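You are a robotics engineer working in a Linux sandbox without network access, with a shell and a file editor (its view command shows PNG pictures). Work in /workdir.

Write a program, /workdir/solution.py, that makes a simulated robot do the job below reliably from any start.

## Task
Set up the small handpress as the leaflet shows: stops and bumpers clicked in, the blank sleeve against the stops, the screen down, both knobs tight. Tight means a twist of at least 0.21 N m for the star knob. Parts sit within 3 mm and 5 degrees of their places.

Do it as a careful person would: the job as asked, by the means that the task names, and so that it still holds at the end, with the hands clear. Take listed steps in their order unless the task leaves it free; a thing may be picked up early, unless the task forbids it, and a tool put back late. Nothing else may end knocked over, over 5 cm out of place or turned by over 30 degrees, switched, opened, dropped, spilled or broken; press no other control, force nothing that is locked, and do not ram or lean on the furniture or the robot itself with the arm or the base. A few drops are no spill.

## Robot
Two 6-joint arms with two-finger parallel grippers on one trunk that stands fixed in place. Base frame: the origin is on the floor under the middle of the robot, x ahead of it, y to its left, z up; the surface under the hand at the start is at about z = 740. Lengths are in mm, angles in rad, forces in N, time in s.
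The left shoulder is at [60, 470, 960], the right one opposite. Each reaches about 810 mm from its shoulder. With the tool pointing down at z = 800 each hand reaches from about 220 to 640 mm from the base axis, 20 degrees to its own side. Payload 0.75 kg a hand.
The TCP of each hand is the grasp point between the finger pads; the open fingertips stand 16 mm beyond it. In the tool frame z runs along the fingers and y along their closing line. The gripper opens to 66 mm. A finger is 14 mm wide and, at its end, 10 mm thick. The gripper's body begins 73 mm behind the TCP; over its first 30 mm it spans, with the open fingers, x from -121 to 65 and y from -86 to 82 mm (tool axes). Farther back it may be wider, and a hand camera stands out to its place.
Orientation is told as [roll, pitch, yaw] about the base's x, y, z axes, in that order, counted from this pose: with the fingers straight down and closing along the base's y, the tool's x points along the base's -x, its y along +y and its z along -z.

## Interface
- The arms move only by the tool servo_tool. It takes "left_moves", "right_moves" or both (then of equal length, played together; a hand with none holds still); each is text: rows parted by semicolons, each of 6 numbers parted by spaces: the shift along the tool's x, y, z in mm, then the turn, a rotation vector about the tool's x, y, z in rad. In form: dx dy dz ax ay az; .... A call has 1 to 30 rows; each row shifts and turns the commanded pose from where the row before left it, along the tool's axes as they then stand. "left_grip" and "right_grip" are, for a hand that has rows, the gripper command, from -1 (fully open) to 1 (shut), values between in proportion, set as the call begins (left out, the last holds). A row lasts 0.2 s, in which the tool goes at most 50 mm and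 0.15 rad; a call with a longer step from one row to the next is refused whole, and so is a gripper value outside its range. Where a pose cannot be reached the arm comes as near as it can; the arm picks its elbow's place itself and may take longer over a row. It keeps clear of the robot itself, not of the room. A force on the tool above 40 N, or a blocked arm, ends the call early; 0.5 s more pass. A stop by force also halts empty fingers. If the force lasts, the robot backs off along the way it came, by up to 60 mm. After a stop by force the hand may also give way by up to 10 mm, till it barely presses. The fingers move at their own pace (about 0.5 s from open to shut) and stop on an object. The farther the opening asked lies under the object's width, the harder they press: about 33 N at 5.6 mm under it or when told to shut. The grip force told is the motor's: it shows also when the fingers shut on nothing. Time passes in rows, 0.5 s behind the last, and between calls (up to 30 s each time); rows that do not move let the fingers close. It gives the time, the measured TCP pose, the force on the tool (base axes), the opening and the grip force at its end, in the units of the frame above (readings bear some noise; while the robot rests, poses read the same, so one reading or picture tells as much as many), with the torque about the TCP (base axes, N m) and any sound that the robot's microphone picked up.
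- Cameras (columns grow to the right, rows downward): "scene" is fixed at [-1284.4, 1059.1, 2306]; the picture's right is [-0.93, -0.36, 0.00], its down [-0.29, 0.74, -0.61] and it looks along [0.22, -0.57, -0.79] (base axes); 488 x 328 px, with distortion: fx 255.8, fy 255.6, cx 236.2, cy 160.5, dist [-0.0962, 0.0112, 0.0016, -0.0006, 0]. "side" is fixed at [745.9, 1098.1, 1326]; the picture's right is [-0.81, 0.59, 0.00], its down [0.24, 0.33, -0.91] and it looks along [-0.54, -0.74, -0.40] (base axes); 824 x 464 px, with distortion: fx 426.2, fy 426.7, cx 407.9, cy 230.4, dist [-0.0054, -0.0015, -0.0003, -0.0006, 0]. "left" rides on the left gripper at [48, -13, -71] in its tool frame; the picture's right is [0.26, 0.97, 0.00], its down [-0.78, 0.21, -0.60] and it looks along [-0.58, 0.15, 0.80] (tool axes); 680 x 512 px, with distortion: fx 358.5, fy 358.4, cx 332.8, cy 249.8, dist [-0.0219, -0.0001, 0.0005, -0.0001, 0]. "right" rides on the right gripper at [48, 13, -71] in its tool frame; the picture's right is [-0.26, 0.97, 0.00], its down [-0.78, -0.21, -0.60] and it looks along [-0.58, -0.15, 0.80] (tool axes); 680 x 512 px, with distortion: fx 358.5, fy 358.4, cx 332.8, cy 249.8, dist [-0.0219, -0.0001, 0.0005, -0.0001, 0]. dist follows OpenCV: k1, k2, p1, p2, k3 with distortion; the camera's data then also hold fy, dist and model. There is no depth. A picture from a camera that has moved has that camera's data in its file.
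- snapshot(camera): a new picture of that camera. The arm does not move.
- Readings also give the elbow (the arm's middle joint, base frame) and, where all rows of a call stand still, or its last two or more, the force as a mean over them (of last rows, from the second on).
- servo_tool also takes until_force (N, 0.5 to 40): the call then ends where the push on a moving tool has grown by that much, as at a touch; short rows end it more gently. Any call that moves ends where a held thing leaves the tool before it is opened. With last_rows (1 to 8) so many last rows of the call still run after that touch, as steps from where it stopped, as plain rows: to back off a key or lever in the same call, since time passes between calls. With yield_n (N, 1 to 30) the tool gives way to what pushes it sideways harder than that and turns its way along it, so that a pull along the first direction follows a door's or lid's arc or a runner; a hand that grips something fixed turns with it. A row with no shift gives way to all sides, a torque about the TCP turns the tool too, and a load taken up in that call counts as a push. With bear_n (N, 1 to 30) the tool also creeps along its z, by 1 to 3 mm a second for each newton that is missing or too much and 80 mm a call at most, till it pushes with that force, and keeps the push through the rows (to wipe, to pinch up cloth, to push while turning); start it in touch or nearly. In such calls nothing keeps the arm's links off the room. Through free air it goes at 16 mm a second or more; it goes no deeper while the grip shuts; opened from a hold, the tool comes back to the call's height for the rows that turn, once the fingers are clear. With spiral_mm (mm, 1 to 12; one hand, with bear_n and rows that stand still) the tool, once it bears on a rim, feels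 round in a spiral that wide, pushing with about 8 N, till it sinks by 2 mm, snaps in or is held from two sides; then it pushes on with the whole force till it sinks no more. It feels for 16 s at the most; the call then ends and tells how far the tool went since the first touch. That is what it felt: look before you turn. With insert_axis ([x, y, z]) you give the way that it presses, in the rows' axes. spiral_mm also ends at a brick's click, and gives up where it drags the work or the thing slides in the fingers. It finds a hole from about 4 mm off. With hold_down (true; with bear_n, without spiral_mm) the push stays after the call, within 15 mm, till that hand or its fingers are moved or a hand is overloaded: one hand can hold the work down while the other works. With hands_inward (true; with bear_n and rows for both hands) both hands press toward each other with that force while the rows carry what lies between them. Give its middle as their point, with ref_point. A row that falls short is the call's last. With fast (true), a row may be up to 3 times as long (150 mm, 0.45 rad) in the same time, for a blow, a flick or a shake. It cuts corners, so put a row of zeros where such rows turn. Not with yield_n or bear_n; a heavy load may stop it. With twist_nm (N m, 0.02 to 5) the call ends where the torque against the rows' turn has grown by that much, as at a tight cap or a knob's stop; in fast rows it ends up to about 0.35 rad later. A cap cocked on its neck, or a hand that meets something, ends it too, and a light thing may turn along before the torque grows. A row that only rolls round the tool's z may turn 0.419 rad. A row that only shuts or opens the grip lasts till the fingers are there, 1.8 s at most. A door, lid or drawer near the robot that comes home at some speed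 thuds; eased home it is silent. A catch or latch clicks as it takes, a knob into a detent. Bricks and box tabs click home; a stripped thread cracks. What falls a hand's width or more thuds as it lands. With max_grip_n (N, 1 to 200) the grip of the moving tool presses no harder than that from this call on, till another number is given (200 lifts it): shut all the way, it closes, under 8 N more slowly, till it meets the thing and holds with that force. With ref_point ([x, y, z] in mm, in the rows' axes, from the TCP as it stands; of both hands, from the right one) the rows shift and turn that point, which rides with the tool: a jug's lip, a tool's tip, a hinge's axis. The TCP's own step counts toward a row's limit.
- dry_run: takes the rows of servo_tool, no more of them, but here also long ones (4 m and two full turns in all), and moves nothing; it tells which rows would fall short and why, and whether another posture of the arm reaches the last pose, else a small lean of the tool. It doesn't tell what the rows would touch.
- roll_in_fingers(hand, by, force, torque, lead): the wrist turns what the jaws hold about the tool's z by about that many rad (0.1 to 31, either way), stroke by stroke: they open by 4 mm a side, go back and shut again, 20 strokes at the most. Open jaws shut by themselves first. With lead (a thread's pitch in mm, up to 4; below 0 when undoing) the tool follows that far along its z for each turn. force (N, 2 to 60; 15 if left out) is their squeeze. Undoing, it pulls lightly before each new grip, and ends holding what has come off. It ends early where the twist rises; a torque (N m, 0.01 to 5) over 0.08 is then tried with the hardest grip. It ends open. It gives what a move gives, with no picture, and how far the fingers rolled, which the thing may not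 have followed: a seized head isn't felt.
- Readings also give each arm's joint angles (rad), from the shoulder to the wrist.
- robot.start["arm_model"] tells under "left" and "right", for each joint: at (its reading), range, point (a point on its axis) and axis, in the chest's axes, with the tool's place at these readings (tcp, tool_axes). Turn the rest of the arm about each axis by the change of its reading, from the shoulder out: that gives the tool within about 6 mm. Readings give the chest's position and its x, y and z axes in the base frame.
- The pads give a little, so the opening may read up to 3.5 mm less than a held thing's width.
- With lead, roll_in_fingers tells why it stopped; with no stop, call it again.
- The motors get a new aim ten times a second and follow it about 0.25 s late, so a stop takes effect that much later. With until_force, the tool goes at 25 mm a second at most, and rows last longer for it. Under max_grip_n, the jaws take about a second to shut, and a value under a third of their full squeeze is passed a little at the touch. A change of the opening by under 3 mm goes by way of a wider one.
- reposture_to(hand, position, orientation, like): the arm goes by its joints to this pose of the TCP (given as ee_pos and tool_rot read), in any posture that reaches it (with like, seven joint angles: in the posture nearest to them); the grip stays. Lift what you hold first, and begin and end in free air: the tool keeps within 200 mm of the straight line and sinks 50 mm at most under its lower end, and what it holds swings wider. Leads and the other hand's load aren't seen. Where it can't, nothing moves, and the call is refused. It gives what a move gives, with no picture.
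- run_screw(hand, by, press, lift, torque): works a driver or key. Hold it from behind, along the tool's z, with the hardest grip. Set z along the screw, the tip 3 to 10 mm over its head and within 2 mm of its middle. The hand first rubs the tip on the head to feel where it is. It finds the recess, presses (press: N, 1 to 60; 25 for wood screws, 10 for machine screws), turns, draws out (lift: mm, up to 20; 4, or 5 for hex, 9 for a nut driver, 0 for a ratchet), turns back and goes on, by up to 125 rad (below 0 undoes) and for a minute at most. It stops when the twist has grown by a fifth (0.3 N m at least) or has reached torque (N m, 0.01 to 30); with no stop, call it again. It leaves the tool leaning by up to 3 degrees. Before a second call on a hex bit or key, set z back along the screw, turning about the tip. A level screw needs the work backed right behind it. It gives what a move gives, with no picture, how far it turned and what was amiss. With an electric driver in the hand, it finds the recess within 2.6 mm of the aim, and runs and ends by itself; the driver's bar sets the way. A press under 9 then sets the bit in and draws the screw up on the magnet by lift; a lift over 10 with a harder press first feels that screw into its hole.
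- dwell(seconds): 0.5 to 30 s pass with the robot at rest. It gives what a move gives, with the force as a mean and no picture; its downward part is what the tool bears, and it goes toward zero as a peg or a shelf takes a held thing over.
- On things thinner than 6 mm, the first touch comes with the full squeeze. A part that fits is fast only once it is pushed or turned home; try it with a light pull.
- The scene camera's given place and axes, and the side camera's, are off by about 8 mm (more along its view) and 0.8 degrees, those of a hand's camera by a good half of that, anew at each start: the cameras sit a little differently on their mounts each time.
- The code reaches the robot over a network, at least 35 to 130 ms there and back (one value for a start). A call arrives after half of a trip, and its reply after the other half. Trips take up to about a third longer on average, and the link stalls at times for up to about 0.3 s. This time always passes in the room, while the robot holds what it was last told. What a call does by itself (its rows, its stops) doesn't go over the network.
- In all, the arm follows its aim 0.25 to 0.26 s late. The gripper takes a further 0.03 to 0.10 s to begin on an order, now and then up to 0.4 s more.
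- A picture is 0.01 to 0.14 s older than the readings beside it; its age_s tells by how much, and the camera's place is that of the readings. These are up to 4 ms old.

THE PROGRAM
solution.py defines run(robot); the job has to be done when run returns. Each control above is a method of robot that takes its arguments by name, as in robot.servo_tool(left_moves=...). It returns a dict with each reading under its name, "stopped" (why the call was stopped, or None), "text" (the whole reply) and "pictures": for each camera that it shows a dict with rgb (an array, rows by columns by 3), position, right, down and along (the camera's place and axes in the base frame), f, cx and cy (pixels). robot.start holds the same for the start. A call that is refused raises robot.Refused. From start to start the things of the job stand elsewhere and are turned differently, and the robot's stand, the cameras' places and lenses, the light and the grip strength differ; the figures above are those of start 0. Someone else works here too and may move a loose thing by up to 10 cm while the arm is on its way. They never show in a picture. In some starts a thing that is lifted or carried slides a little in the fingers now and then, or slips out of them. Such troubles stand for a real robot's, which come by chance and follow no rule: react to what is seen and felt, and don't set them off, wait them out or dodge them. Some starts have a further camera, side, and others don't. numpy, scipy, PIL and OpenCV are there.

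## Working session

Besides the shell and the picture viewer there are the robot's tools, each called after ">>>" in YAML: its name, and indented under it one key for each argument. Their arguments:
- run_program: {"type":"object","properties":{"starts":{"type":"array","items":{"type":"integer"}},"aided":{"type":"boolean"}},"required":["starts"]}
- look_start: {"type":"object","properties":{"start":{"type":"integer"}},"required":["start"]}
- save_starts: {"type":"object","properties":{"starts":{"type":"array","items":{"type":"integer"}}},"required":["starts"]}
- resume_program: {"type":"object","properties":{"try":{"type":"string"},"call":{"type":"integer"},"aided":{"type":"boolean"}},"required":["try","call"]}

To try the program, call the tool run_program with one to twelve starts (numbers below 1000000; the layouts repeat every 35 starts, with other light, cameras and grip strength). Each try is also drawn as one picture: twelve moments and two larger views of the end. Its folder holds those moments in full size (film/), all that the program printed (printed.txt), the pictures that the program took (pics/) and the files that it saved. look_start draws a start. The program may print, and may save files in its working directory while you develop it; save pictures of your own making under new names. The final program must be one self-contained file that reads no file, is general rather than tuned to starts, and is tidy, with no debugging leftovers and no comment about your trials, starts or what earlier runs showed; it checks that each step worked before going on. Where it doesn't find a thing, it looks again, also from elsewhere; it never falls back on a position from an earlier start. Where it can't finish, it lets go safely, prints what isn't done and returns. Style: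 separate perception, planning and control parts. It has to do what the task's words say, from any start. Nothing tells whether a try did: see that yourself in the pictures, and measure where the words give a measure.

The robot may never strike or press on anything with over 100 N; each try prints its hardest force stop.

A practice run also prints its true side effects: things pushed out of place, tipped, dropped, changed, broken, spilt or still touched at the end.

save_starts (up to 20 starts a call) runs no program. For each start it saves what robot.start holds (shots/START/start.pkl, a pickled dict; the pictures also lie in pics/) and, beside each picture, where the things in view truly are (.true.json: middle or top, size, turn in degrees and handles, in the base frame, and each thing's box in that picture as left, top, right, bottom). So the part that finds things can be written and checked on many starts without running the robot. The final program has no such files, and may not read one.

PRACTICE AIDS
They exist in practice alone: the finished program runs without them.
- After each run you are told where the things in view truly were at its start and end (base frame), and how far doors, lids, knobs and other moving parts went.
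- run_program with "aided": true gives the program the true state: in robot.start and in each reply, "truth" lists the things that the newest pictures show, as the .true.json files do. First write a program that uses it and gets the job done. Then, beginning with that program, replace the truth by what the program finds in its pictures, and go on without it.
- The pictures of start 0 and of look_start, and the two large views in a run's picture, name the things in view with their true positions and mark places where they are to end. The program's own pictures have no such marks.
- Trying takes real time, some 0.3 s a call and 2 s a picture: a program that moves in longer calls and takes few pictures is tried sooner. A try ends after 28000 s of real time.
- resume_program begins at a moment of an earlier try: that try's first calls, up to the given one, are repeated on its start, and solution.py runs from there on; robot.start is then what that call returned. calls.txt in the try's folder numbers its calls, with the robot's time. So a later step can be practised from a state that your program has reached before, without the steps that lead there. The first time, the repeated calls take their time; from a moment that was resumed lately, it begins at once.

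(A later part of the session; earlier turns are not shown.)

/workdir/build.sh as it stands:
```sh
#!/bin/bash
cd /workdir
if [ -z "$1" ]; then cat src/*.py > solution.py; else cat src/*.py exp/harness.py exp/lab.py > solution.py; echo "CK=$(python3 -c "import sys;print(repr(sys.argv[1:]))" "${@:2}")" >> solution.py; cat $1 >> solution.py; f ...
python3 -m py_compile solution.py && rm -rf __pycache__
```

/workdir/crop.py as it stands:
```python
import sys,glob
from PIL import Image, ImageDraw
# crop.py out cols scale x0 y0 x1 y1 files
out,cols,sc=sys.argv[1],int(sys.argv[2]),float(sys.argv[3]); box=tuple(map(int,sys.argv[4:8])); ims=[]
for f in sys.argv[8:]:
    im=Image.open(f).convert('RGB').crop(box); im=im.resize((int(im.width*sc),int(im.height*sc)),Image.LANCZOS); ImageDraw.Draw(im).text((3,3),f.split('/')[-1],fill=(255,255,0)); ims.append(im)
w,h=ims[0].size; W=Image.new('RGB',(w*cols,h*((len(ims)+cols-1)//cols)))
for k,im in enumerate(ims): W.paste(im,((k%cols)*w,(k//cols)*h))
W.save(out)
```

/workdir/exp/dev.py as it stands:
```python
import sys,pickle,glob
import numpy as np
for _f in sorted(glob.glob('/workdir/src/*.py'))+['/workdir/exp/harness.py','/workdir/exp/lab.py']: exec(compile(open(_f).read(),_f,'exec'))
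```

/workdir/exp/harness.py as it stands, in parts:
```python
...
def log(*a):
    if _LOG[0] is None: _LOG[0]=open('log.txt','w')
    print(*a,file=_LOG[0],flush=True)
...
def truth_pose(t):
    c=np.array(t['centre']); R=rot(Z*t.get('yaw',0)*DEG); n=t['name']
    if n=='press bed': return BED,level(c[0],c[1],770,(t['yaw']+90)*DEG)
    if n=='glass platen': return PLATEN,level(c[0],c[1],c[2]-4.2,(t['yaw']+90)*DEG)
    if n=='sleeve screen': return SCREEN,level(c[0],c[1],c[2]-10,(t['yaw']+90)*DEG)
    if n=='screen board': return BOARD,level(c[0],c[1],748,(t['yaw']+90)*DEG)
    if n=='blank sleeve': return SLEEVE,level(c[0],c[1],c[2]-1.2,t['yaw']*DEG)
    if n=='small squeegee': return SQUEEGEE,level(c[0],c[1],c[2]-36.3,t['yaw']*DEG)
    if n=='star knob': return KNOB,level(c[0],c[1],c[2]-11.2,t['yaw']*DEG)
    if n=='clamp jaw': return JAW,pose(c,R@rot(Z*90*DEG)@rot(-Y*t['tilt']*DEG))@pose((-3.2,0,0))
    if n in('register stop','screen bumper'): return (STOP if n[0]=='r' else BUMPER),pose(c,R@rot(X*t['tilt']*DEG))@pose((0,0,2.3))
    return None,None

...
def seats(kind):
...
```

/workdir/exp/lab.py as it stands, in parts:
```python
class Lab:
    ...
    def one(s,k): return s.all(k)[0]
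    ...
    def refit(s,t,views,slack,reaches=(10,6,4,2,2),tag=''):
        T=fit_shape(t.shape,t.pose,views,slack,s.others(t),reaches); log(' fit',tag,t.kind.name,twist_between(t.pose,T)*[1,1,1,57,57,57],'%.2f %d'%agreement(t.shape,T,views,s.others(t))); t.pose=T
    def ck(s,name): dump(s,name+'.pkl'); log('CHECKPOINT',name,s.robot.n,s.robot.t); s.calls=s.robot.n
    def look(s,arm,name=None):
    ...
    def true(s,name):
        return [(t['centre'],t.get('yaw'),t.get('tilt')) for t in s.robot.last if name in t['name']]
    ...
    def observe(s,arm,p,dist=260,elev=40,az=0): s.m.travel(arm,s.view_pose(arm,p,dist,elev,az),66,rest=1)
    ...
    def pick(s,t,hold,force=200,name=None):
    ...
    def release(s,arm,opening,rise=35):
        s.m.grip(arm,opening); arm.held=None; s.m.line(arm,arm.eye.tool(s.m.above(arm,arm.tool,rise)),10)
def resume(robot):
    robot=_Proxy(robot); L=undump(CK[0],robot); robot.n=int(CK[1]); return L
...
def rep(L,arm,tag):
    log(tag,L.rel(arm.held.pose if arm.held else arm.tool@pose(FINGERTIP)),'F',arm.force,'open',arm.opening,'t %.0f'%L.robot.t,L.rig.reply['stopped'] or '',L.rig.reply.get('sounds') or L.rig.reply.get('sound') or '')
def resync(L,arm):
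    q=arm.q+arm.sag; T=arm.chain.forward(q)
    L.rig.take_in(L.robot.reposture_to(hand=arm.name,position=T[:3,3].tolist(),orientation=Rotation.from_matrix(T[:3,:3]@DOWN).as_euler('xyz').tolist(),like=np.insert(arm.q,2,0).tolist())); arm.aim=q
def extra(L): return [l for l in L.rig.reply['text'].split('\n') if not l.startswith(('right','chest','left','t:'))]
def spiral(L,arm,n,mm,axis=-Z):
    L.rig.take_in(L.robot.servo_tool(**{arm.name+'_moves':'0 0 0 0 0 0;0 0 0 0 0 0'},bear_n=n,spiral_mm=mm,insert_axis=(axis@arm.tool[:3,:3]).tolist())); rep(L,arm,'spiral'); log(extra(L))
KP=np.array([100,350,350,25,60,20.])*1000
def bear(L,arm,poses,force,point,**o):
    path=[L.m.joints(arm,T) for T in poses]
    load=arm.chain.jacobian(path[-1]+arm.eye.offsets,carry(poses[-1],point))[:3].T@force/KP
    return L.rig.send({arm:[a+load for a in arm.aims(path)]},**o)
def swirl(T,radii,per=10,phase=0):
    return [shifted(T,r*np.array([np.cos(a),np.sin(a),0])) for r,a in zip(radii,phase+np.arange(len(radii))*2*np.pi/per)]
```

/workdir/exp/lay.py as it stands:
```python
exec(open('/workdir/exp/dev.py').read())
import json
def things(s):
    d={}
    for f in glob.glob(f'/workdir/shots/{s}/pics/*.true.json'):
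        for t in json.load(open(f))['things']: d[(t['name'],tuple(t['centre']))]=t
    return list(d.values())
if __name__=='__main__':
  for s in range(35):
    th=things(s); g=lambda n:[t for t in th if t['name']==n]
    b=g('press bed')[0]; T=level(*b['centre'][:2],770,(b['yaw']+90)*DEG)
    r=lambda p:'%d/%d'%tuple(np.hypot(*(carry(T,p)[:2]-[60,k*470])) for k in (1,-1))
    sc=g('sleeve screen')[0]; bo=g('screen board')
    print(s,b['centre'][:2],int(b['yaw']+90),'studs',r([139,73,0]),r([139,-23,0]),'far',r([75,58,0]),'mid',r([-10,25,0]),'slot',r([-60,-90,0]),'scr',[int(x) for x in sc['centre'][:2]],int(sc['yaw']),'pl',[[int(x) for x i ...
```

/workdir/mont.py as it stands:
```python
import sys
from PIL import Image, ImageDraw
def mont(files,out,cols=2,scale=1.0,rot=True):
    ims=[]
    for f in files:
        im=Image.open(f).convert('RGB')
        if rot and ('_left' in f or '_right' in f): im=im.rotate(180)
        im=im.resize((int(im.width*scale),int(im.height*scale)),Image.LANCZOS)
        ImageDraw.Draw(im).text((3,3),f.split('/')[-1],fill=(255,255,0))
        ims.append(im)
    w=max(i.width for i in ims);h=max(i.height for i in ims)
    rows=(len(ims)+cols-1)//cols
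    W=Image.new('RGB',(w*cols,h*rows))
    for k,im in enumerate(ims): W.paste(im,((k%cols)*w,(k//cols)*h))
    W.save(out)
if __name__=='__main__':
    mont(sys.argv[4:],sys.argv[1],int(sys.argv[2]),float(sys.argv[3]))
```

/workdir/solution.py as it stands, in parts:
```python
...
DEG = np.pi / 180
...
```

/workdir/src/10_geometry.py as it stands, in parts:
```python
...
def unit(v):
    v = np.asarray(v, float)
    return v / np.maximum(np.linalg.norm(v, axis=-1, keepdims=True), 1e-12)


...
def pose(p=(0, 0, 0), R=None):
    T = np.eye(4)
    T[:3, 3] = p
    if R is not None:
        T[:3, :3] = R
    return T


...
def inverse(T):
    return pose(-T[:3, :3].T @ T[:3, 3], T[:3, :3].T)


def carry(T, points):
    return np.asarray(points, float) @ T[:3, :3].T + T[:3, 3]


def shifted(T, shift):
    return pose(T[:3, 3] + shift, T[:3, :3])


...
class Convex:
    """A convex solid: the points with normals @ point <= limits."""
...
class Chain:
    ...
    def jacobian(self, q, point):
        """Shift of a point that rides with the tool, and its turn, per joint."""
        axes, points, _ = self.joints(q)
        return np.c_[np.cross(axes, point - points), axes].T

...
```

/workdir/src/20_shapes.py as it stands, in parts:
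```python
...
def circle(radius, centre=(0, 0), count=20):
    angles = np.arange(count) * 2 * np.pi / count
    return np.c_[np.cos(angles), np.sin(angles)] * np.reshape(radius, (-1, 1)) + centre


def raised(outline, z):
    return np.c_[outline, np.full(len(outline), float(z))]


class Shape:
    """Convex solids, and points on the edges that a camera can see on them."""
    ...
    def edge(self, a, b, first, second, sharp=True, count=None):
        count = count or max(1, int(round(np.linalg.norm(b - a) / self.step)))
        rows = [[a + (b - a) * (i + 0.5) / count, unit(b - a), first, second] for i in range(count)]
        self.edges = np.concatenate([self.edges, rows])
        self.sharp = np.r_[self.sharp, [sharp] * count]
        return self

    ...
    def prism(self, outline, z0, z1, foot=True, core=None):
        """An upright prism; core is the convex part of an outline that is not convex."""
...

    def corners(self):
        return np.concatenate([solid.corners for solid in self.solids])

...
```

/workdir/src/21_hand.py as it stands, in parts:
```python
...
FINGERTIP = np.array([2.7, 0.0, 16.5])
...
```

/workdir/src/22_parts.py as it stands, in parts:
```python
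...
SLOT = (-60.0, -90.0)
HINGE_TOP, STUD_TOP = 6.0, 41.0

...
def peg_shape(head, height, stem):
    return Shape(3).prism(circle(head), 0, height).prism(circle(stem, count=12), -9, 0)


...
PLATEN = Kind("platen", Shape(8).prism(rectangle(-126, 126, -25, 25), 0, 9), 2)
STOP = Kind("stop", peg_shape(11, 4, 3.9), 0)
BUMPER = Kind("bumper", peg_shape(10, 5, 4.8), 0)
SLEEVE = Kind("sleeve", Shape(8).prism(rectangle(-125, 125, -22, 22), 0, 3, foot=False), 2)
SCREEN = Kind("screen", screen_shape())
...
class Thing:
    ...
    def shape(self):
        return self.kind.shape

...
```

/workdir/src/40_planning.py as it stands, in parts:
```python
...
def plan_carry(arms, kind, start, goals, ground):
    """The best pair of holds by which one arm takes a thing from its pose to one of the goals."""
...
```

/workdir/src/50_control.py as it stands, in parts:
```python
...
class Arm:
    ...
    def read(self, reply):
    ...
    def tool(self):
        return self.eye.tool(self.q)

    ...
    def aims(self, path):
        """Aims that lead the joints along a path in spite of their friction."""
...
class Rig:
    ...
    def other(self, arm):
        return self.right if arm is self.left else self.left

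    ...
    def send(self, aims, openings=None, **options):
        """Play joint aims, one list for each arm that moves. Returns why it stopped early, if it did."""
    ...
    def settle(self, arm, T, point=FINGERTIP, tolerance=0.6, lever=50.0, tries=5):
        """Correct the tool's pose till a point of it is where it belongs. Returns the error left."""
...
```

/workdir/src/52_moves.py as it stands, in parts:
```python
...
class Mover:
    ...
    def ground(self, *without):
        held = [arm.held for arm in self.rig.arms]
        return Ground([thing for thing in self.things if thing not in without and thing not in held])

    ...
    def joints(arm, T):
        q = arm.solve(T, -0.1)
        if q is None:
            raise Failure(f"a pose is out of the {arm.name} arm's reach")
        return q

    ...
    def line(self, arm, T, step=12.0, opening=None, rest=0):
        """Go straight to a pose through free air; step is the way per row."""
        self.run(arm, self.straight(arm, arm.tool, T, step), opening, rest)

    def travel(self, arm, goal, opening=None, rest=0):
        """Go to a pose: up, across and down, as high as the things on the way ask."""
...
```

>>> resume_program:
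  try: "011_start1"
  call: 48

```text
start 1: the program ran to its end; ended at 469 s after 178 calls; force stops 0; side effects: sp stop2 is still touched; picture: runs/017_start1/film.png
truly, at the start (base frame, mm): press bed middle [472.0, -50.0, 761.0], turned -90.0 degrees; glass platen middle [461.0, 158.0, 762.0], turned -94.0 degrees; blank sleeve middle [475.0, -467.0, 759.0], turned -1.0 degrees; sleeve screen middle [468.0, 363.0, 768.0], turned 86.0 degrees; clamp jaw middle [540.0, -375.0, 752.0], turned 178.0 degrees; clamp jaw middle [506.0, -544.0, 744.0], turned -5.0 degrees; small squeegee middle [601.0, -357.0, 787.0], turned -91.0 degrees; register stop middle [360.0, -308.0, 754.0], turned -96.0 degrees; register stop middle [437.0, -306.0, 754.0], turned -152.0 degrees; register stop middle [412.0, -207.0, 746.0], turned 36.0 degrees; screen bumper middle [497.0, -265.0, 761.0], turned -91.0 degrees; screen bumper middle [520.0, -224.0, 747.0], turned 47.0 degrees; star knob middle [415.0, -339.0, 759.0], turned 147.0 degrees; star knob middle [391.0, -392.0, 759.0], turned -91.0 degrees; screen board middle [467.0, 255.0, 749.0], turned -94.0 degrees; screen hinge middle [614.0, -25.0, 775.0], turned to -0.0 degrees (shut 0.0, open 65.0)
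truly, at the end (base frame, mm): press bed middle [418.0, -44.0, 761.0], turned -91.0 degrees; glass platen middle [461.0, 158.0, 762.0], turned -94.0 degrees; blank sleeve middle [475.0, -467.0, 759.0], turned -1.0 degrees; sleeve screen middle [468.0, 363.0, 768.0], turned 86.0 degrees; clamp jaw middle [540.0, -375.0, 752.0], turned 178.0 degrees; clamp jaw middle [506.0, -544.0, 744.0], turned -5.0 degrees; small squeegee middle [601.0, -357.0, 787.0], turned -91.0 degrees; register stop middle [324.0, 7.0, 788.0], turned 75.0 degrees; screen bumper middle [497.0, -265.0, 761.0], turned -91.0 degrees; screen bumper middle [520.0, -224.0, 747.0], turned 47.0 degrees; star knob middle [415.0, -339.0, 759.0], turned 147.0 degrees; star knob middle [391.0, -392.0, 759.0], turned -91.0 degrees; screen hinge middle [560.0, -22.0, 775.0], turned to -0.0 degrees (shut 0.0, open 65.0); screen board middle [467.0, 255.0, 749.0], turned -94.0 degrees; fittings board middle [476.0, -370.0, 754.0], turned -91.0 degrees
truly, parts that move: screen hinge turns from 0 (shut) to 65 (open) degrees: -0 at the start, -0 to -0 on the way, -0 at the end
```

```bash
cd /workdir; cat runs/017_start1/log.txt | cut -c1-200; python3 crop.py v/a.png 5 1.0 330 230 680 520 runs/017_start1/o0[3-9]*.png runs/017_start1/o1[012]*.png
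```

```text
 fit  stop [ 0.53  0.09 -1.18 -0.08  0.02  0.  ] 0.68 54
picked stop right tilt 0.0 err 1.4 1.1 open 20.0 32.9 [ 0.5   0.85 -0.07]
 inhand [-0.58 -0.16 -1.28  0.19 -1.11  0.  ] 0.48 16 open 20.0
 fit  bed [ 0.24  0.    0.05 -0.   -0.01  0.12] 0.52 59
CHECKPOINT p 65 91.2
off [-0. -0.] hover [0.59 0.07 3.7 ] down [ 2.43  0.18 -2.1 ] 4
      swirl [ 1.47  1.22 -1.98] 2 push [ 1.66  1.69 -2.09] 9
      swirl [ 0.92  1.42 -2.12] 7 push [ 1.29  2.54 -2.23] 10
      swirl [-1.46  1.71 -5.06] 3 push [-1.37  1.93 -5.17] 11 []
off [ 1.25 -0.83] hover [ 1.74 -0.81  3.86] down [ 0.83 -0.64  1.78] 2
      swirl [ 1.95 -1.43  1.75] 0 push [ 2.75 -2.24  0.31] 1
      swirl [ 0.99 -0.58  0.07] 0 push [ 1.21 -0.12 -1.45] 1
      swirl [ 2.2  -1.85 -0.87] 1 push [ 3.24 -2.16 -0.96] 1
      swirl [ 1.92  0.14 -1.75] -1 push [ 2.1   0.63 -2.05] 3 []
off [2.9  0.78] hover [3.3  1.85 7.07] down [ 2.97  0.91 -0.91] 1
      swirl [ 2.69 -0.14 -1.71] 5 push [ 3.3   0.91 -2.18] 12
      swirl [ 2.12  0.74 -2.15] 4 push [ 2.27  1.24 -2.26] 8
      swirl [ 2.24  1.31 -2.15] 5 push [ 2.64  1.75 -2.13] 9
      swirl [-1.31  1.75 -5.  ] 1 push [-1.26  1.98 -5.21] 12 []
off [ 0. -0.] hover [1.03 1.19 6.2 ] down [-0.02 -0.04 -1.98] 3
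      swirl [ 0.44 -0.13 -1.99] 1 push [ 0.91  0.94 -2.26] 6
      swirl [-0.66  0.11 -2.43] 4 push [-0.68  0.2  -2.53] 6
      swirl [ 0.54  1.07 -2.12] 1 push [ 0.64  1.07 -2.31] 6
      swirl [-0.62  1.03 -0.48] -1 push [-0.74  0.56 -2.35] 3 []
off [-1.48  0.27] hover [-1.15  0.58  3.81] down [-2.59  0.48 -2.14] 2
      swirl [-1.77  1.6  -4.9 ] 0 push [-1.26  2.27 -4.98] 7 []
off [1.93 2.29] hover [2.37 2.22 4.44] down [ 1.91  1.84 -1.19] 1
      swirl [ 2.63  2.16 -1.54] 1 push [ 2.68  1.91 -1.67] 4
      swirl [ 3.6   4.12 -1.76] 3 push [ 3.6   4.33 -1.78] 5
      swirl [ 3.07  2.04 -1.89] 4 push [ 3.68  2.7  -1.92] 5
      swirl [ 1.93  3.54 -1.68] -2 push [ 2.27  4.39 -2.08] 5 []
off [0. 0.] hover [0.22 0.17 4.2 ] down [ 1.27 -0.27 -0.08] 2
      swirl [-1.03 -0.82 -2.1 ] 2 push [-0.51 -0.23 -2.47] 6
      swirl [ 0.27  1.11 -2.19] 3 push [ 0.57  1.58 -2.38] 8
      swirl [-1.47  1.94 -4.77] 2 push [-1.43  2.18 -4.91] 8 []
off [ 0.16 -1.49] hover [-0.23 -2.93  3.55] down [ 0.31 -3.88 -2.26] 5
      swirl [-0.02 -3.33 -1.82] -0 push [ 0.08 -2.8  -2.24] 9
      swirl [-0.4  -3.71 -1.9 ] 1 push [ 0.02 -3.26 -2.17] 8
      swirl [ 0.33 -1.58 -2.2 ] 5 push [ 0.45 -1.13 -2.43] 12
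      swirl [-0.15 -2.69 -2.2 ] 0 push [ 0.26 -2.15 -2.47] 7 []
off [-1.7   2.47] hover [-0.91  3.42  5.14] down [-1.12  4.17 -0.69] 1
      swirl [-0.25  3.05 -1.64] -2 push [-0.25  3.34 -3.43] 7
      swirl [-1.21  3.09 -5.1 ] 6 push [-1.02  3.31 -5.1 ] 8 []
off [0. 0.] hover [-0.2   0.09  5.08] down [ 0.88 -1.67 -1.87] 2
      swirl [ 0.63 -0.97 -2.28] 0 push [ 0.57  0.27 -2.6 ] 10
      swirl [ 0.25  1.   -2.3 ] -2 push [ 0.15  1.45 -2.79] 8
      swirl [-1.84  0.36 -3.41] -1 push [-2.04  0.79 -5.05] 8 []
off [-0.79 -1.28] hover [ 0.2  -2.    3.54] down [-0.03 -3.59 -2.2 ] 6
      swirl [ 0.33 -3.85 -1.87] -0 push [ 0.57 -3.65 -2.34] 10
      swirl [ 0.84 -2.53 -2.12] 0 push [ 0.94 -2.57 -2.4 ] 8
      swirl [ 0.   -1.75 -2.23] 6 push [ 0.29 -1.18 -2.42] 11
      swirl [-1.3  -2.75 -1.73] -0 push [-0.94 -2.34 -2.15] 8 []
off [-1.03 -2.82] hover [-0.07 -2.95  5.72] down [-0.34 -4.47 -2.13] 4
      swirl [-0.67 -4.91 -2.26] 7 push [-0.24 -4.18 -2.42] 12
      swirl [-0.73 -3.96 -2.2 ] 5 push [-0.54 -3.73 -2.31] 8
      swirl [ 0.19 -3.08 -2.47] 7 push [ 0.23 -2.49 -2.6 ] 13
      swirl [-1.2  -4.52 -2.  ] -1 push [-1.01 -4.64 -2.4 ] 7 []
```

View /workdir/v/a.png

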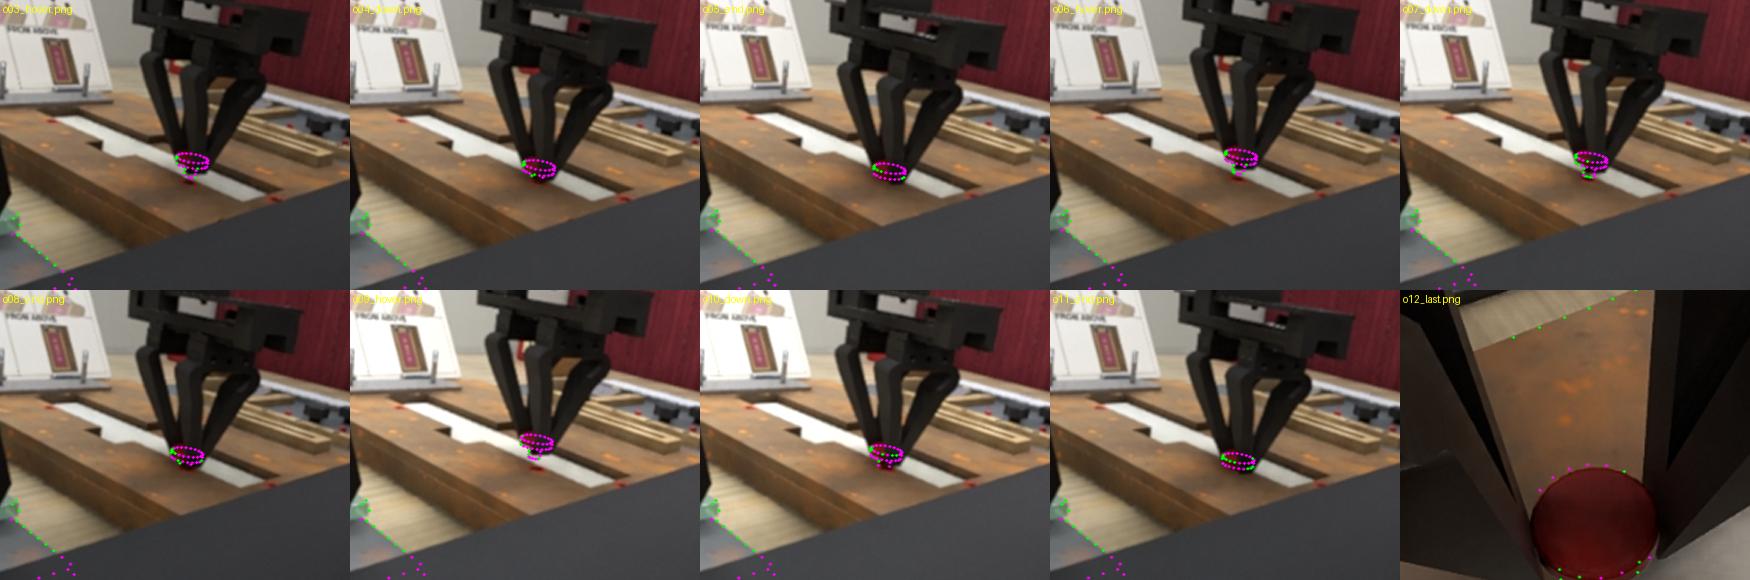

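```bash
cd /workdir; cat > exp/fr.py <<'EOF'
__name__='x'
exec(open('/workdir/exp/lay.py').read())
from collections import Counter
C=Counter()
for s in range(35):
    for t in things(s):
        if t['name'] in('register stop','screen bumper','star knob','clamp jaw'): C[(t['name'],tuple(t['size']) if t.get('tilt',0) in(0,180) and 'jaw' not in t['name'] and 'knob' not in t['name'] else t['size'][2],t['centre'][2],t.get('tilt'))]+=1
for k in sorted(C,key=str): print(k,C[k])
print([t for t in things(1) if 'stop' in t['name']][0])
EOF
python3 exp/fr.py
```

```text
('clamp jaw', 16.0, 744.0, 14) 26
('clamp jaw', 16.0, 747.0, 16) 1
('clamp jaw', 16.0, 748.0, 0) 11
('clamp jaw', 16.0, 748.0, 28) 2
('clamp jaw', 16.0, 749.0, 20) 1
('clamp jaw', 16.0, 749.0, 27) 1
('clamp jaw', 16.0, 749.0, 28) 1
('clamp jaw', 16.0, 750.0, 13) 1
('clamp jaw', 16.0, 750.0, 15) 1
('clamp jaw', 16.0, 751.0, 19) 1
('clamp jaw', 16.0, 752.0, 14) 16
('clamp jaw', 16.0, 752.0, 30) 1
('clamp jaw', 16.0, 758.0, 5) 1
('clamp jaw', 16.0, 758.0, 8) 1
('clamp jaw', 16.0, 759.0, 6) 1
('clamp jaw', 16.0, 759.0, 7) 1
('clamp jaw', 16.0, 760.0, 0) 2
('clamp jaw', 16.0, 762.0, 0) 1
('register stop', (22.0, 22.0, 13.0), 746.0, 0) 47
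('register stop', (22.0, 22.0, 13.0), 746.0, 180) 7
('register stop', (22.0, 22.0, 13.0), 754.0, 0) 13
('register stop', (22.0, 22.0, 13.0), 754.0, 180) 3
('register stop', (22.0, 22.0, 13.0), 760.0, 0) 16
('register stop', 13.0, 746.0, 48) 4
('register stop', 13.0, 754.0, 48) 5
('register stop', 13.0, 755.0, 47) 1
('screen bumper', (20.0, 20.0, 14.0), 747.0, 0) 27
('screen bumper', (20.0, 20.0, 14.0), 747.0, 180) 1
('screen bumper', (20.0, 20.0, 14.0), 755.0, 0) 11
('screen bumper', (20.0, 20.0, 14.0), 755.0, 180) 1
('screen bumper', (20.0, 20.0, 14.0), 761.0, 0) 17
('screen bumper', 14.0, 747.0, 56) 6
('screen bumper', 14.0, 755.0, 56) 2
('screen bumper', 14.0, 758.0, 90) 1
('star knob', 23.0, 759.0, 0) 70
{'name': 'register stop', 'centre': [360.0, -308.0, 754.0], 'size': [22.0, 22.0, 13.0], 'yaw': -96.0, 'tilt': 180, 'foot_top_z': [748.0, 761.0]}
```

```bash
cd /workdir; cat >> exp/lab.py <<'EOF'
def rub(L,arm,poses,force,drag,point,**o):
    path=[L.m.joints(arm,T) for T in poses]; J=arm.chain.jacobian(path[-1]+arm.eye.offsets,carry(poses[-1],point))[:3]
    P=np.array([carry(T,point) for T in poses]); way=unit(np.gradient(P,axis=0)); way[-2:]=0
    return L.rig.send({arm:[a+J.T@(force+drag*w)/KP for a,w in zip(arm.aims(path),way)]},**o)
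EOF
cat > exp/t8.py <<'EOF'
def run(robot):
    L=resume(robot); rig=L.rig; m=L.m; kind=STOP; rng=np.random.default_rng(0); arm=rig.right; S=seats(kind)[1]
    T0=shifted(arm.tool,carry(L.bed.pose@S,[-1.4,1.9,-2.1])-carry(arm.tool@arm.grasp,[0,0,-9]))
    tip=carry(arm.grasp,[0,0,-9]); where=lambda: (carry(arm.tool,tip)-carry(T0,tip))
    for k in range(20):
        a=rng.uniform(0,7); off=np.array([np.cos(a),np.sin(a),0])*3; H=lambda z: shifted(T0,off+z*Z); t0=L.robot.t
        m.line(arm,H(5)); e=rig.settle(arm,H(4),tip,tolerance=.8,lever=20,tries=1); s='off %s'%(off[:2])
        bear(L,arm,[H(2),H(0),H(-2)],-2*Z,tip); s+=' down %s %.0f'%(where(),arm.force[2])
        if k%3==0:
            spiral(L,arm,8,5); s+=' spiral %s'%where(); resync(L,arm)
        else:
          for n in range(4):
            z=where()[2]
            if z<-2: break
            rub(L,arm,swirl(H(-1),np.r_[np.linspace(1,3.5+n/2,26),2.5,1.5,.5,0],phase=rng.uniform(0,7)),-3*Z,(0,2,4)[k%3],tip); s+='\n      swirl%d %s %.0f'%(k%3,where(),arm.force[2])
            bear(L,arm,[shifted(arm.tool,-d*Z) for d in (1.5,3)],-2*Z,tip); s+=' push %s %.0f'%(where(),arm.force[2])
        log(s,extra(L),'%.0f s'%(L.robot.t-t0))
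        m.line(arm,shifted(arm.tool,12*Z),5)
    L.look(arm,'last')
EOF
./build.sh exp/t8.py /workdir/runs/017_start1/p.pkl 65
```

```text
(no output)
```

>>> resume_program:
  try: "017_start1"
  call: 65

```text
start 1: the program ran to its end; ended at 294 s after 96 calls; force stops 0; side effects: sp stop2 is still touched; picture: runs/018_start1/film.png
truly, at the start (base frame, mm): press bed middle [472.0, -50.0, 761.0], turned -90.0 degrees; glass platen middle [461.0, 158.0, 762.0], turned -94.0 degrees; blank sleeve middle [475.0, -467.0, 759.0], turned -1.0 degrees; sleeve screen middle [468.0, 363.0, 768.0], turned 86.0 degrees; clamp jaw middle [540.0, -375.0, 752.0], turned 178.0 degrees; clamp jaw middle [506.0, -544.0, 744.0], turned -5.0 degrees; small squeegee middle [601.0, -357.0, 787.0], turned -91.0 degrees; register stop middle [360.0, -308.0, 754.0], turned -96.0 degrees; register stop middle [437.0, -306.0, 754.0], turned -152.0 degrees; register stop middle [412.0, -207.0, 746.0], turned 36.0 degrees; screen bumper middle [497.0, -265.0, 761.0], turned -91.0 degrees; screen bumper middle [520.0, -224.0, 747.0], turned 47.0 degrees; star knob middle [415.0, -339.0, 759.0], turned 147.0 degrees; star knob middle [391.0, -392.0, 759.0], turned -91.0 degrees; screen board middle [467.0, 255.0, 749.0], turned -94.0 degrees; screen hinge middle [614.0, -25.0, 775.0], turned to -0.0 degrees (shut 0.0, open 65.0)
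truly, at the end (base frame, mm): press bed middle [418.0, -44.0, 761.0], turned -91.0 degrees; glass platen middle [461.0, 158.0, 762.0], turned -94.0 degrees; blank sleeve middle [475.0, -467.0, 759.0], turned -1.0 degrees; sleeve screen middle [468.0, 363.0, 768.0], turned 86.0 degrees; clamp jaw middle [540.0, -375.0, 752.0], turned 178.0 degrees; clamp jaw middle [506.0, -544.0, 744.0], turned -5.0 degrees; small squeegee middle [601.0, -357.0, 787.0], turned -91.0 degrees; register stop middle [326.0, 13.0, 788.0], turned 79.0 degrees; screen bumper middle [497.0, -265.0, 761.0], turned -91.0 degrees; screen bumper middle [520.0, -224.0, 747.0], turned 47.0 degrees; star knob middle [415.0, -339.0, 759.0], turned 147.0 degrees; star knob middle [391.0, -392.0, 759.0], turned -91.0 degrees; screen hinge middle [560.0, -22.0, 775.0], turned to -0.0 degrees (shut 0.0, open 65.0); screen board middle [467.0, 255.0, 749.0], turned -94.0 degrees; fittings board middle [476.0, -370.0, 754.0], turned -91.0 degrees
truly, parts that move: screen hinge turns from 0 (shut) to 65 (open) degrees: -0 at the start, -0 to -0 on the way, -0 at the end
```

```bash
cd /workdir; cat runs/018_start1/log.txt | sed 's/stopped in row 2 (right hand)://; s/the commanded pose is now the measured one/CM/g' | cut -c1-220
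```

```text
spiral [-96.    61.75   4.16  -0.84   0.96  74.06] F [-1.1  -1.81  9.46] open 20.2 t 103  it sank and bears again, or is held from two sides; CM 
['the right tool went since the first touch: [-0.3, 4.3, -1.7]', ' it sank and bears again, or is held from two sides; CM']
off [-0.75 -2.9 ] down [ 0.65 -2.93 -1.17] 8 spiral [ 0.38  1.17 -2.74] [] 13 s
off [-0.94  2.85] down [-2.45  1.72 -0.95] 8
      swirl1 [ 0.01  1.06 -3.01] 5 push [ 0.26  1.28 -3.07] 14 [] 10 s
off [2.98 0.35] down [ 0.17  0.19 -2.92] 6 [] 3 s
spiral [-95.52  66.8    4.13  -1.16   0.14  73.67] F [-0.29 -0.46  9.54] open 20.2 t 140  
['the right tool went since the first touch: [-0.9, 8.7, -1.5]']
off [ 2.49 -1.67] down [ 1.89 -2.53 -1.41] 7 spiral [ 1.06  6.24 -2.75] [] 20 s
off [2.98 0.32] down [ 1.59 -2.57 -2.06] 7 [] 3 s
off [-1.35 -2.68] down [-0.07 -4.71 -2.57] 10 [] 3 s
spiral [-95.29  57.67   4.11  -0.31   0.28  73.84] F [0.28 1.31 9.41] open 20.2 t 169  
['the right tool went since the first touch: [1.0, 0.4, -0.6]']
off [ 1.15 -2.77] down [-0.   -3.52 -2.3 ] 7 spiral [ 1.05 -2.8  -2.8 ] [] 21 s
off [-2.36 -1.85] down [-3.29 -3.32 -2.84] 8 [] 3 s
off [2.9  0.78] down [ 1.8   1.07 -2.85] 5 [] 3 s
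spiral [-92.96  65.99   4.    -0.34   0.02  74.  ] F [-0.29  0.18  9.42] open 19.9 t 199  
['the right tool went since the first touch: [1.3, 6.5, 0.0]']
off [ 2.52 -1.62] down [ 1.98 -1.04 -2.97] 4 spiral [ 3.56  5.5  -2.9 ] [] 21 s
off [3.   0.06] down [ 2.76 -0.64 -2.25] 1 [] 3 s
off [ 2.88 -0.83] down [ 2.55 -1.73 -2.71] 6 [] 3 s
spiral [-93.82  66.6    4.1   -0.41   0.11  74.33] F [-0.02  0.23  9.43] open 20.0 t 228  
['the right tool went since the first touch: [0.1, 7.0, -0.1]']
off [2.92 0.7 ] down [ 2.67 -1.5  -2.62] 3 spiral [ 2.69  6.11 -2.79] [] 21 s
off [ 1.15 -2.77] down [-0.68 -4.98 -2.77] 4 [] 3 s
off [1.   2.83] down [ 1.38  0.85 -2.85] 7 [] 3 s
spiral [-92.87  64.69   3.9   -0.45   0.19  73.82] F [-0.09  0.52  9.42] open 20.0 t 258  
['the right tool went since the first touch: [1.5, 6.4, -0.1]']
off [ 2.91 -0.72] down [ 1.83 -2.98 -2.64] 2 spiral [ 3.61  4.17 -3.  ] [] 21 s
off [-2.39 -1.81] down [-1.96 -3.13 -2.73] 2 [] 3 s
off [-1.51  2.59] down [-1.13  1.82 -2.72] 4 [] 3 s
spiral [-99.29  66.49   3.9   -0.31   0.03  73.59] F [0.11 0.26 9.3 ] open 20.0 t 288  
['the right tool went since the first touch: [0.8, 6.3, -0.1]']
off [-2.95  0.55] down [-3.21 -0.58 -2.82] 4 spiral [-2.77  6.11 -2.99] [] 21 s
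off [2.94 0.59] down [ 2.61 -1.16 -2.84] 6 [] 3 s
```

```bash
cd /workdir; python3 crop.py v/a.png 3 1.3 330 260 700 640 runs/017_start1/o01*.png runs/017_start1/o12*.png runs/018_start1/o*.png
```

```text
(no output)
```

View /workdir/v/a.png

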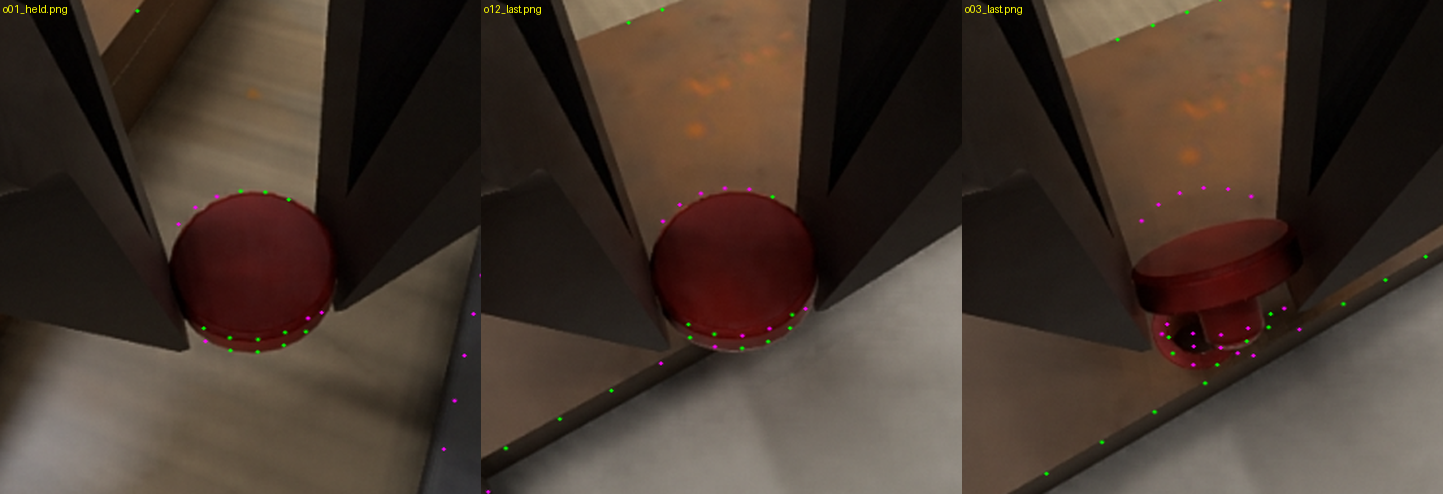

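```bash
cd /workdir; f=$(ls runs/018_start1/pics/*right.png | tail -1); python3 -c "
import cv2,numpy as np
im=cv2.imread('$f')[::-1,::-1]; c=im[270:365,295:405]; c=(255*(c/255.)**0.55).astype('uint8'); cv2.imwrite('v/a.png',cv2.resize(c,None,fx=7,fy=7,interpolation=cv2.INTER_CUBIC))"
```

```text
(no output)
```

View /workdir/v/a.png

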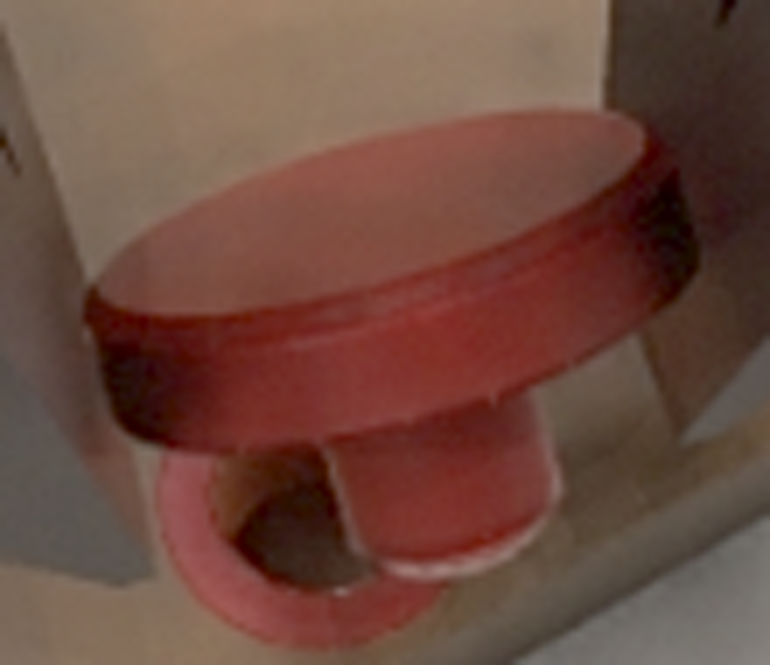

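```bash
cd /workdir
python3 - <<'EOF'
p='/workdir/src/20_shapes.py'; s=open(p).read()
s=s.replace('''    def corners(self):''','''    def lathe(self, profile, sharp, count=20):
        """A convex turned part, given by radii and heights from below; sharp lists the rings that stand out."""
        rings = [raised(circle(radius, count=count), z) for radius, z in profile]
        faces = [unit(np.cross(np.roll(low, -1, 0) - low, high - low)) for low, high in zip(rings, rings[1:])]
        faces = [np.tile(-Z, (count, 1)), *faces, np.tile(Z, (count, 1))]
        for k, ring in enumerate(rings):
            for i in range(count):
                j = (i + 1) % count
                self.edge(ring[i], ring[j], faces[k][i], faces[k + 1][i], sharp=k in sharp)
                if k and profile[k][1] - profile[k - 1][1] > 2:
                    self.edge(rings[k - 1][j], ring[j], faces[k][i], faces[k][j], sharp=False)
        self.solids.append(Convex(np.concatenate(rings)))
        return self

    def corners(self):''')
open(p,'w').write(s)
p='/workdir/src/22_parts.py'; s=open(p).read()
s=s.replace('''    return Shape(3).prism(circle(head), 0, height).prism(circle(stem, count=12), -9, 0)''','''    shape = Shape(3).lathe([(head, 0), (head, height - 0.8), (head - 0.7, height)], (0, 2))
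    return shape.lathe([(stem - 0.8, -STEM), (stem, 0.8 - STEM), (stem, 0)], (0, 2), 12)''')
s=s.replace("HINGE_TOP, STUD_TOP = 6.0, 41.0","HINGE_TOP, STUD_TOP, STEM = 6.0, 41.0, 8.0").replace("peg_shape(11, 4, 3.9)","peg_shape(11, 5, 3.9)").replace("peg_shape(10, 5, 4.8)","peg_shape(10, 6, 4.8)")
open(p,'w').write(s)
p='/workdir/exp/harness.py'; s=open(p).read()
s=s.replace("@pose((0,0,2.3))","@pose((0,0,1.9 if n[0]=='r' else 1))")
open(p,'w').write(s)
EOF
cat >> exp/lab.py <<'EOF'
def seek(L,arm,T,pt,depth,force=3,rounds=6,rng=np.random.default_rng(1)):
    """T: pose of the held thing at first touch; pt: point in its frame"""
    tip=carry(arm.grasp,pt); T0=T@inverse(arm.grasp); where=lambda: (carry(arm.tool,tip)-carry(T0,tip))@L.bed.pose[:3,:3]
    L.m.line(arm,shifted(T0,6*Z)); e=L.rig.settle(arm,shifted(T0,4*Z),tip,tolerance=.8,lever=40,tries=4); log('  hover',where(),'%.1f'%e)
    bear(L,arm,[shifted(T0,z*Z) for z in (2,0,-2)],-.6*force*Z,tip); log('  down',where(),arm.force)
    for n in range(rounds):
        z=where()[2]
        if z<-depth: return True
        c=np.zeros(3) if n<2 else 2*np.array([np.cos(n*2.1),np.sin(n*2.1),0])
        bear(L,arm,swirl(shifted(T0,c+(z-1)*Z),np.r_[np.linspace(.5,3,26),1.5,1,.5,0],phase=rng.uniform(0,7)),-force*Z,tip); s='  swirl %s %s'%(where(),arm.force)
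        bear(L,arm,[shifted(arm.tool,-d*Z) for d in (1.5,3)],-.5*force*Z,tip); log(s,'push',where(),arm.force,extra(L))
    return where()[2]<-depth
def both(L,arm,name,slack=(2,2,2,.03,.03,.02)):
    t=arm.held; V=[L.look(arm),L.look(L.rig.other(arm))]
    L.refit(t,V,slack,(6,4,2,2),name); arm.grasp=inverse(arm.tool)@t.pose; L.look(arm,name); L.look(L.rig.other(arm),name); return V
EOF
cat > exp/t9.py <<'EOF'
def run(robot):
    L=resume(robot); rig=L.rig; m=L.m; t=L.one(SCREEN); S=seats(SCREEN)[0]
    _,take,leave=plan_carry(rig.arms,SCREEN,t.pose,[L.bed.pose@S],m.ground(t)); arm=L.arm=take.arm; o=rig.other(arm); log(take.grasp.tool[:3,3],take.grasp.tilt/DEG)
    L.pick(t,take,name='held'); G=lambda z: shifted(L.bed.pose@S,(z-6)*Z)
    m.travel(arm,G(60)@inverse(arm.grasp),rest=1); L.observe(o,carry(L.bed.pose,[130,25,40]),230,35); V=both(L,arm,'over'); L.refit(L.bed,V,[2,2,1,.002,.002,.005],(4,3,2)); L.ck('s')
    m.line(arm,G(47)@inverse(arm.grasp)); both(L,arm,'near'); ok=seek(L,arm,G(41),[144,0,0],5,1.5); rep(L,arm,'seek'); both(L,arm,'in')
    for z in (30,22,14,6,2):
        bear(L,arm,swirl(G(z)@inverse(arm.grasp),[1,1,1,1,.5,0],5),-1*Z,FINGERTIP); rep(L,arm,'down%d'%z)
    both(L,arm,'down'); L.release(arm,36); L.look(o,'end'); log(L.true('screen')); t.pose=L.bed.pose@S; L.ck('t')
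EOF
./build.sh exp/t9.py /workdir/runs/011_start1/b.pkl 48
```

```text
(no output)
```

>>> resume_program:
  try: "011_start1"
  call: 48
  aided: true

```text
start 1: the program ran to its end; ended at 124 s after 47 calls; force stops 0; side effects: none; picture: runs/019_start1/film.png
truly, at the start (base frame, mm): press bed middle [472.0, -50.0, 761.0], turned -90.0 degrees; glass platen middle [461.0, 158.0, 762.0], turned -94.0 degrees; blank sleeve middle [475.0, -467.0, 759.0], turned -1.0 degrees; sleeve screen middle [468.0, 363.0, 768.0], turned 86.0 degrees; clamp jaw middle [540.0, -375.0, 752.0], turned 178.0 degrees; clamp jaw middle [506.0, -544.0, 744.0], turned -5.0 degrees; small squeegee middle [601.0, -357.0, 787.0], turned -91.0 degrees; register stop middle [360.0, -308.0, 754.0], turned -96.0 degrees; register stop middle [437.0, -306.0, 754.0], turned -152.0 degrees; register stop middle [412.0, -207.0, 746.0], turned 36.0 degrees; screen bumper middle [497.0, -265.0, 761.0], turned -91.0 degrees; screen bumper middle [520.0, -224.0, 747.0], turned 47.0 degrees; star knob middle [415.0, -339.0, 759.0], turned 147.0 degrees; star knob middle [391.0, -392.0, 759.0], turned -91.0 degrees; screen board middle [467.0, 255.0, 749.0], turned -94.0 degrees; screen hinge middle [614.0, -25.0, 775.0], turned to -0.0 degrees (shut 0.0, open 65.0)
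truly, at the end (base frame, mm): press bed middle [418.0, -44.0, 761.0], turned -91.0 degrees; glass platen middle [461.0, 158.0, 762.0], turned -94.0 degrees; blank sleeve middle [475.0, -467.0, 759.0], turned -1.0 degrees; sleeve screen middle [413.0, -19.0, 783.0], turned -91.0 degrees; clamp jaw middle [540.0, -375.0, 752.0], turned 178.0 degrees; clamp jaw middle [506.0, -544.0, 744.0], turned -5.0 degrees; small squeegee middle [601.0, -357.0, 787.0], turned -91.0 degrees; screen bumper middle [497.0, -265.0, 761.0], turned -91.0 degrees; screen bumper middle [520.0, -224.0, 747.0], turned 47.0 degrees; star knob middle [415.0, -339.0, 759.0], turned 147.0 degrees; star knob middle [391.0, -392.0, 759.0], turned -91.0 degrees; screen hinge middle [560.0, -22.0, 775.0], turned to -0.0 degrees (shut 0.0, open 65.0); screen board middle [467.0, 255.0, 749.0], turned -94.0 degrees; fittings board middle [476.0, -370.0, 754.0], turned -91.0 degrees; leaflet middle [797.0, -33.0, 873.0], turned -87.0 degrees
truly, parts that move: screen hinge turns from 0 (shut) to 65 (open) degrees: -0 at the start, -0 to -0 on the way, -0 at the end
```

```bash
cd /workdir; cat runs/019_start1/log.txt | cut -c1-200; ls runs/019_start1/o*; python3 mont.py v/a.png 3 0.55 runs/019_start1/o0[14-7]*.png runs/019_start1/o10*.png
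```

```text
[-4.86 69.   20.39] -20.0
 fit  screen [-0.28 -0.02  0.33  0.05 -0.24 -0.01] 0.84 154
picked screen left tilt -20.0 err 1.5 0.8 open 21.3 34.0 [-1.04  0.27 -0.32]
 inhand [-0.44  0.09  1.12  0.11 -0.98  0.22] 0.63 18 open 21.3
 fit over screen [ 0.91  0.37  0.5   0.05 -1.41  0.16] 0.82 132
 fit  bed [-0.05  1.29  0.58 -0.01 -0.01 -0.04] 0.77 37
CHECKPOINT s 67 97.1
 fit near screen [ 0.24  0.08 -0.04 -0.    0.01 -0.  ] 0.82 132
  hover [ 0.06 -0.33  3.86] 0.4
  down [ 0.07  2.82 -0.38] [-0.2 -0.5  1.5]
  swirl [ 0.33  1.4  -6.92] [ 1.1  1.6 -3.3] push [ 0.44  1.75 -8.12] [-0.3  0.  -0.6] []
seek [-4.61 27.06 33.79  0.67  0.36 -0.1 ] F [-0.3  0.  -0.6] open 21.3 t 111  
 fit in screen [-0.48 -0.27 -0.54 -0.04 -1.26 -0.29] 0.77 135
down30 [-5.35 25.53 30.14  0.21  0.25  0.08] F [ 4.5 -6.5 -3.8] open 21.3 t 114  
down22 [-5.48 25.69 22.85 -0.18 -0.05 -0.03] F [ 4.1 -5.3 -1.4] open 21.3 t 115  
down14 [-5.54 25.37 15.87  0.15 -0.19 -0.01] F [ 3.1 -4.4 -2.7] open 21.3 t 117  
down6 [-5.31 25.47  4.08  0.14  0.06  0.13] F [ 3.6 -5.9 -2.9] open 21.3 t 119  
down2 [-4.96 24.52  3.21  0.06 -0.16  0.1 ] F [ 2.2 -5.8 -1.4] open 21.3 t 121  
 fit down screen [ 1.09  0.5   0.23  0.55 -0.52  0.1 ] 0.71 121
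[([413.0, -19.0, 783.0], -91.0, 1), ([497.0, -265.0, 761.0], -91.0, 0), ([520.0, -224.0, 747.0], 47.0, 0), ([560.0, -22.0, 775.0], None, None), ([467.0, 255.0, 749.0], -94.0, 0)]
CHECKPOINT t 95 123.6
runs/019_start1/o01_held.png
runs/019_start1/o02_over.png
runs/019_start1/o03_over.png
runs/019_start1/o04_near.png
runs/019_start1/o05_near.png
runs/019_start1/o06_in.png
runs/019_start1/o07_in.png
runs/019_start1/o08_down.png
runs/019_start1/o09_down.png
runs/019_start1/o10_end.png
```

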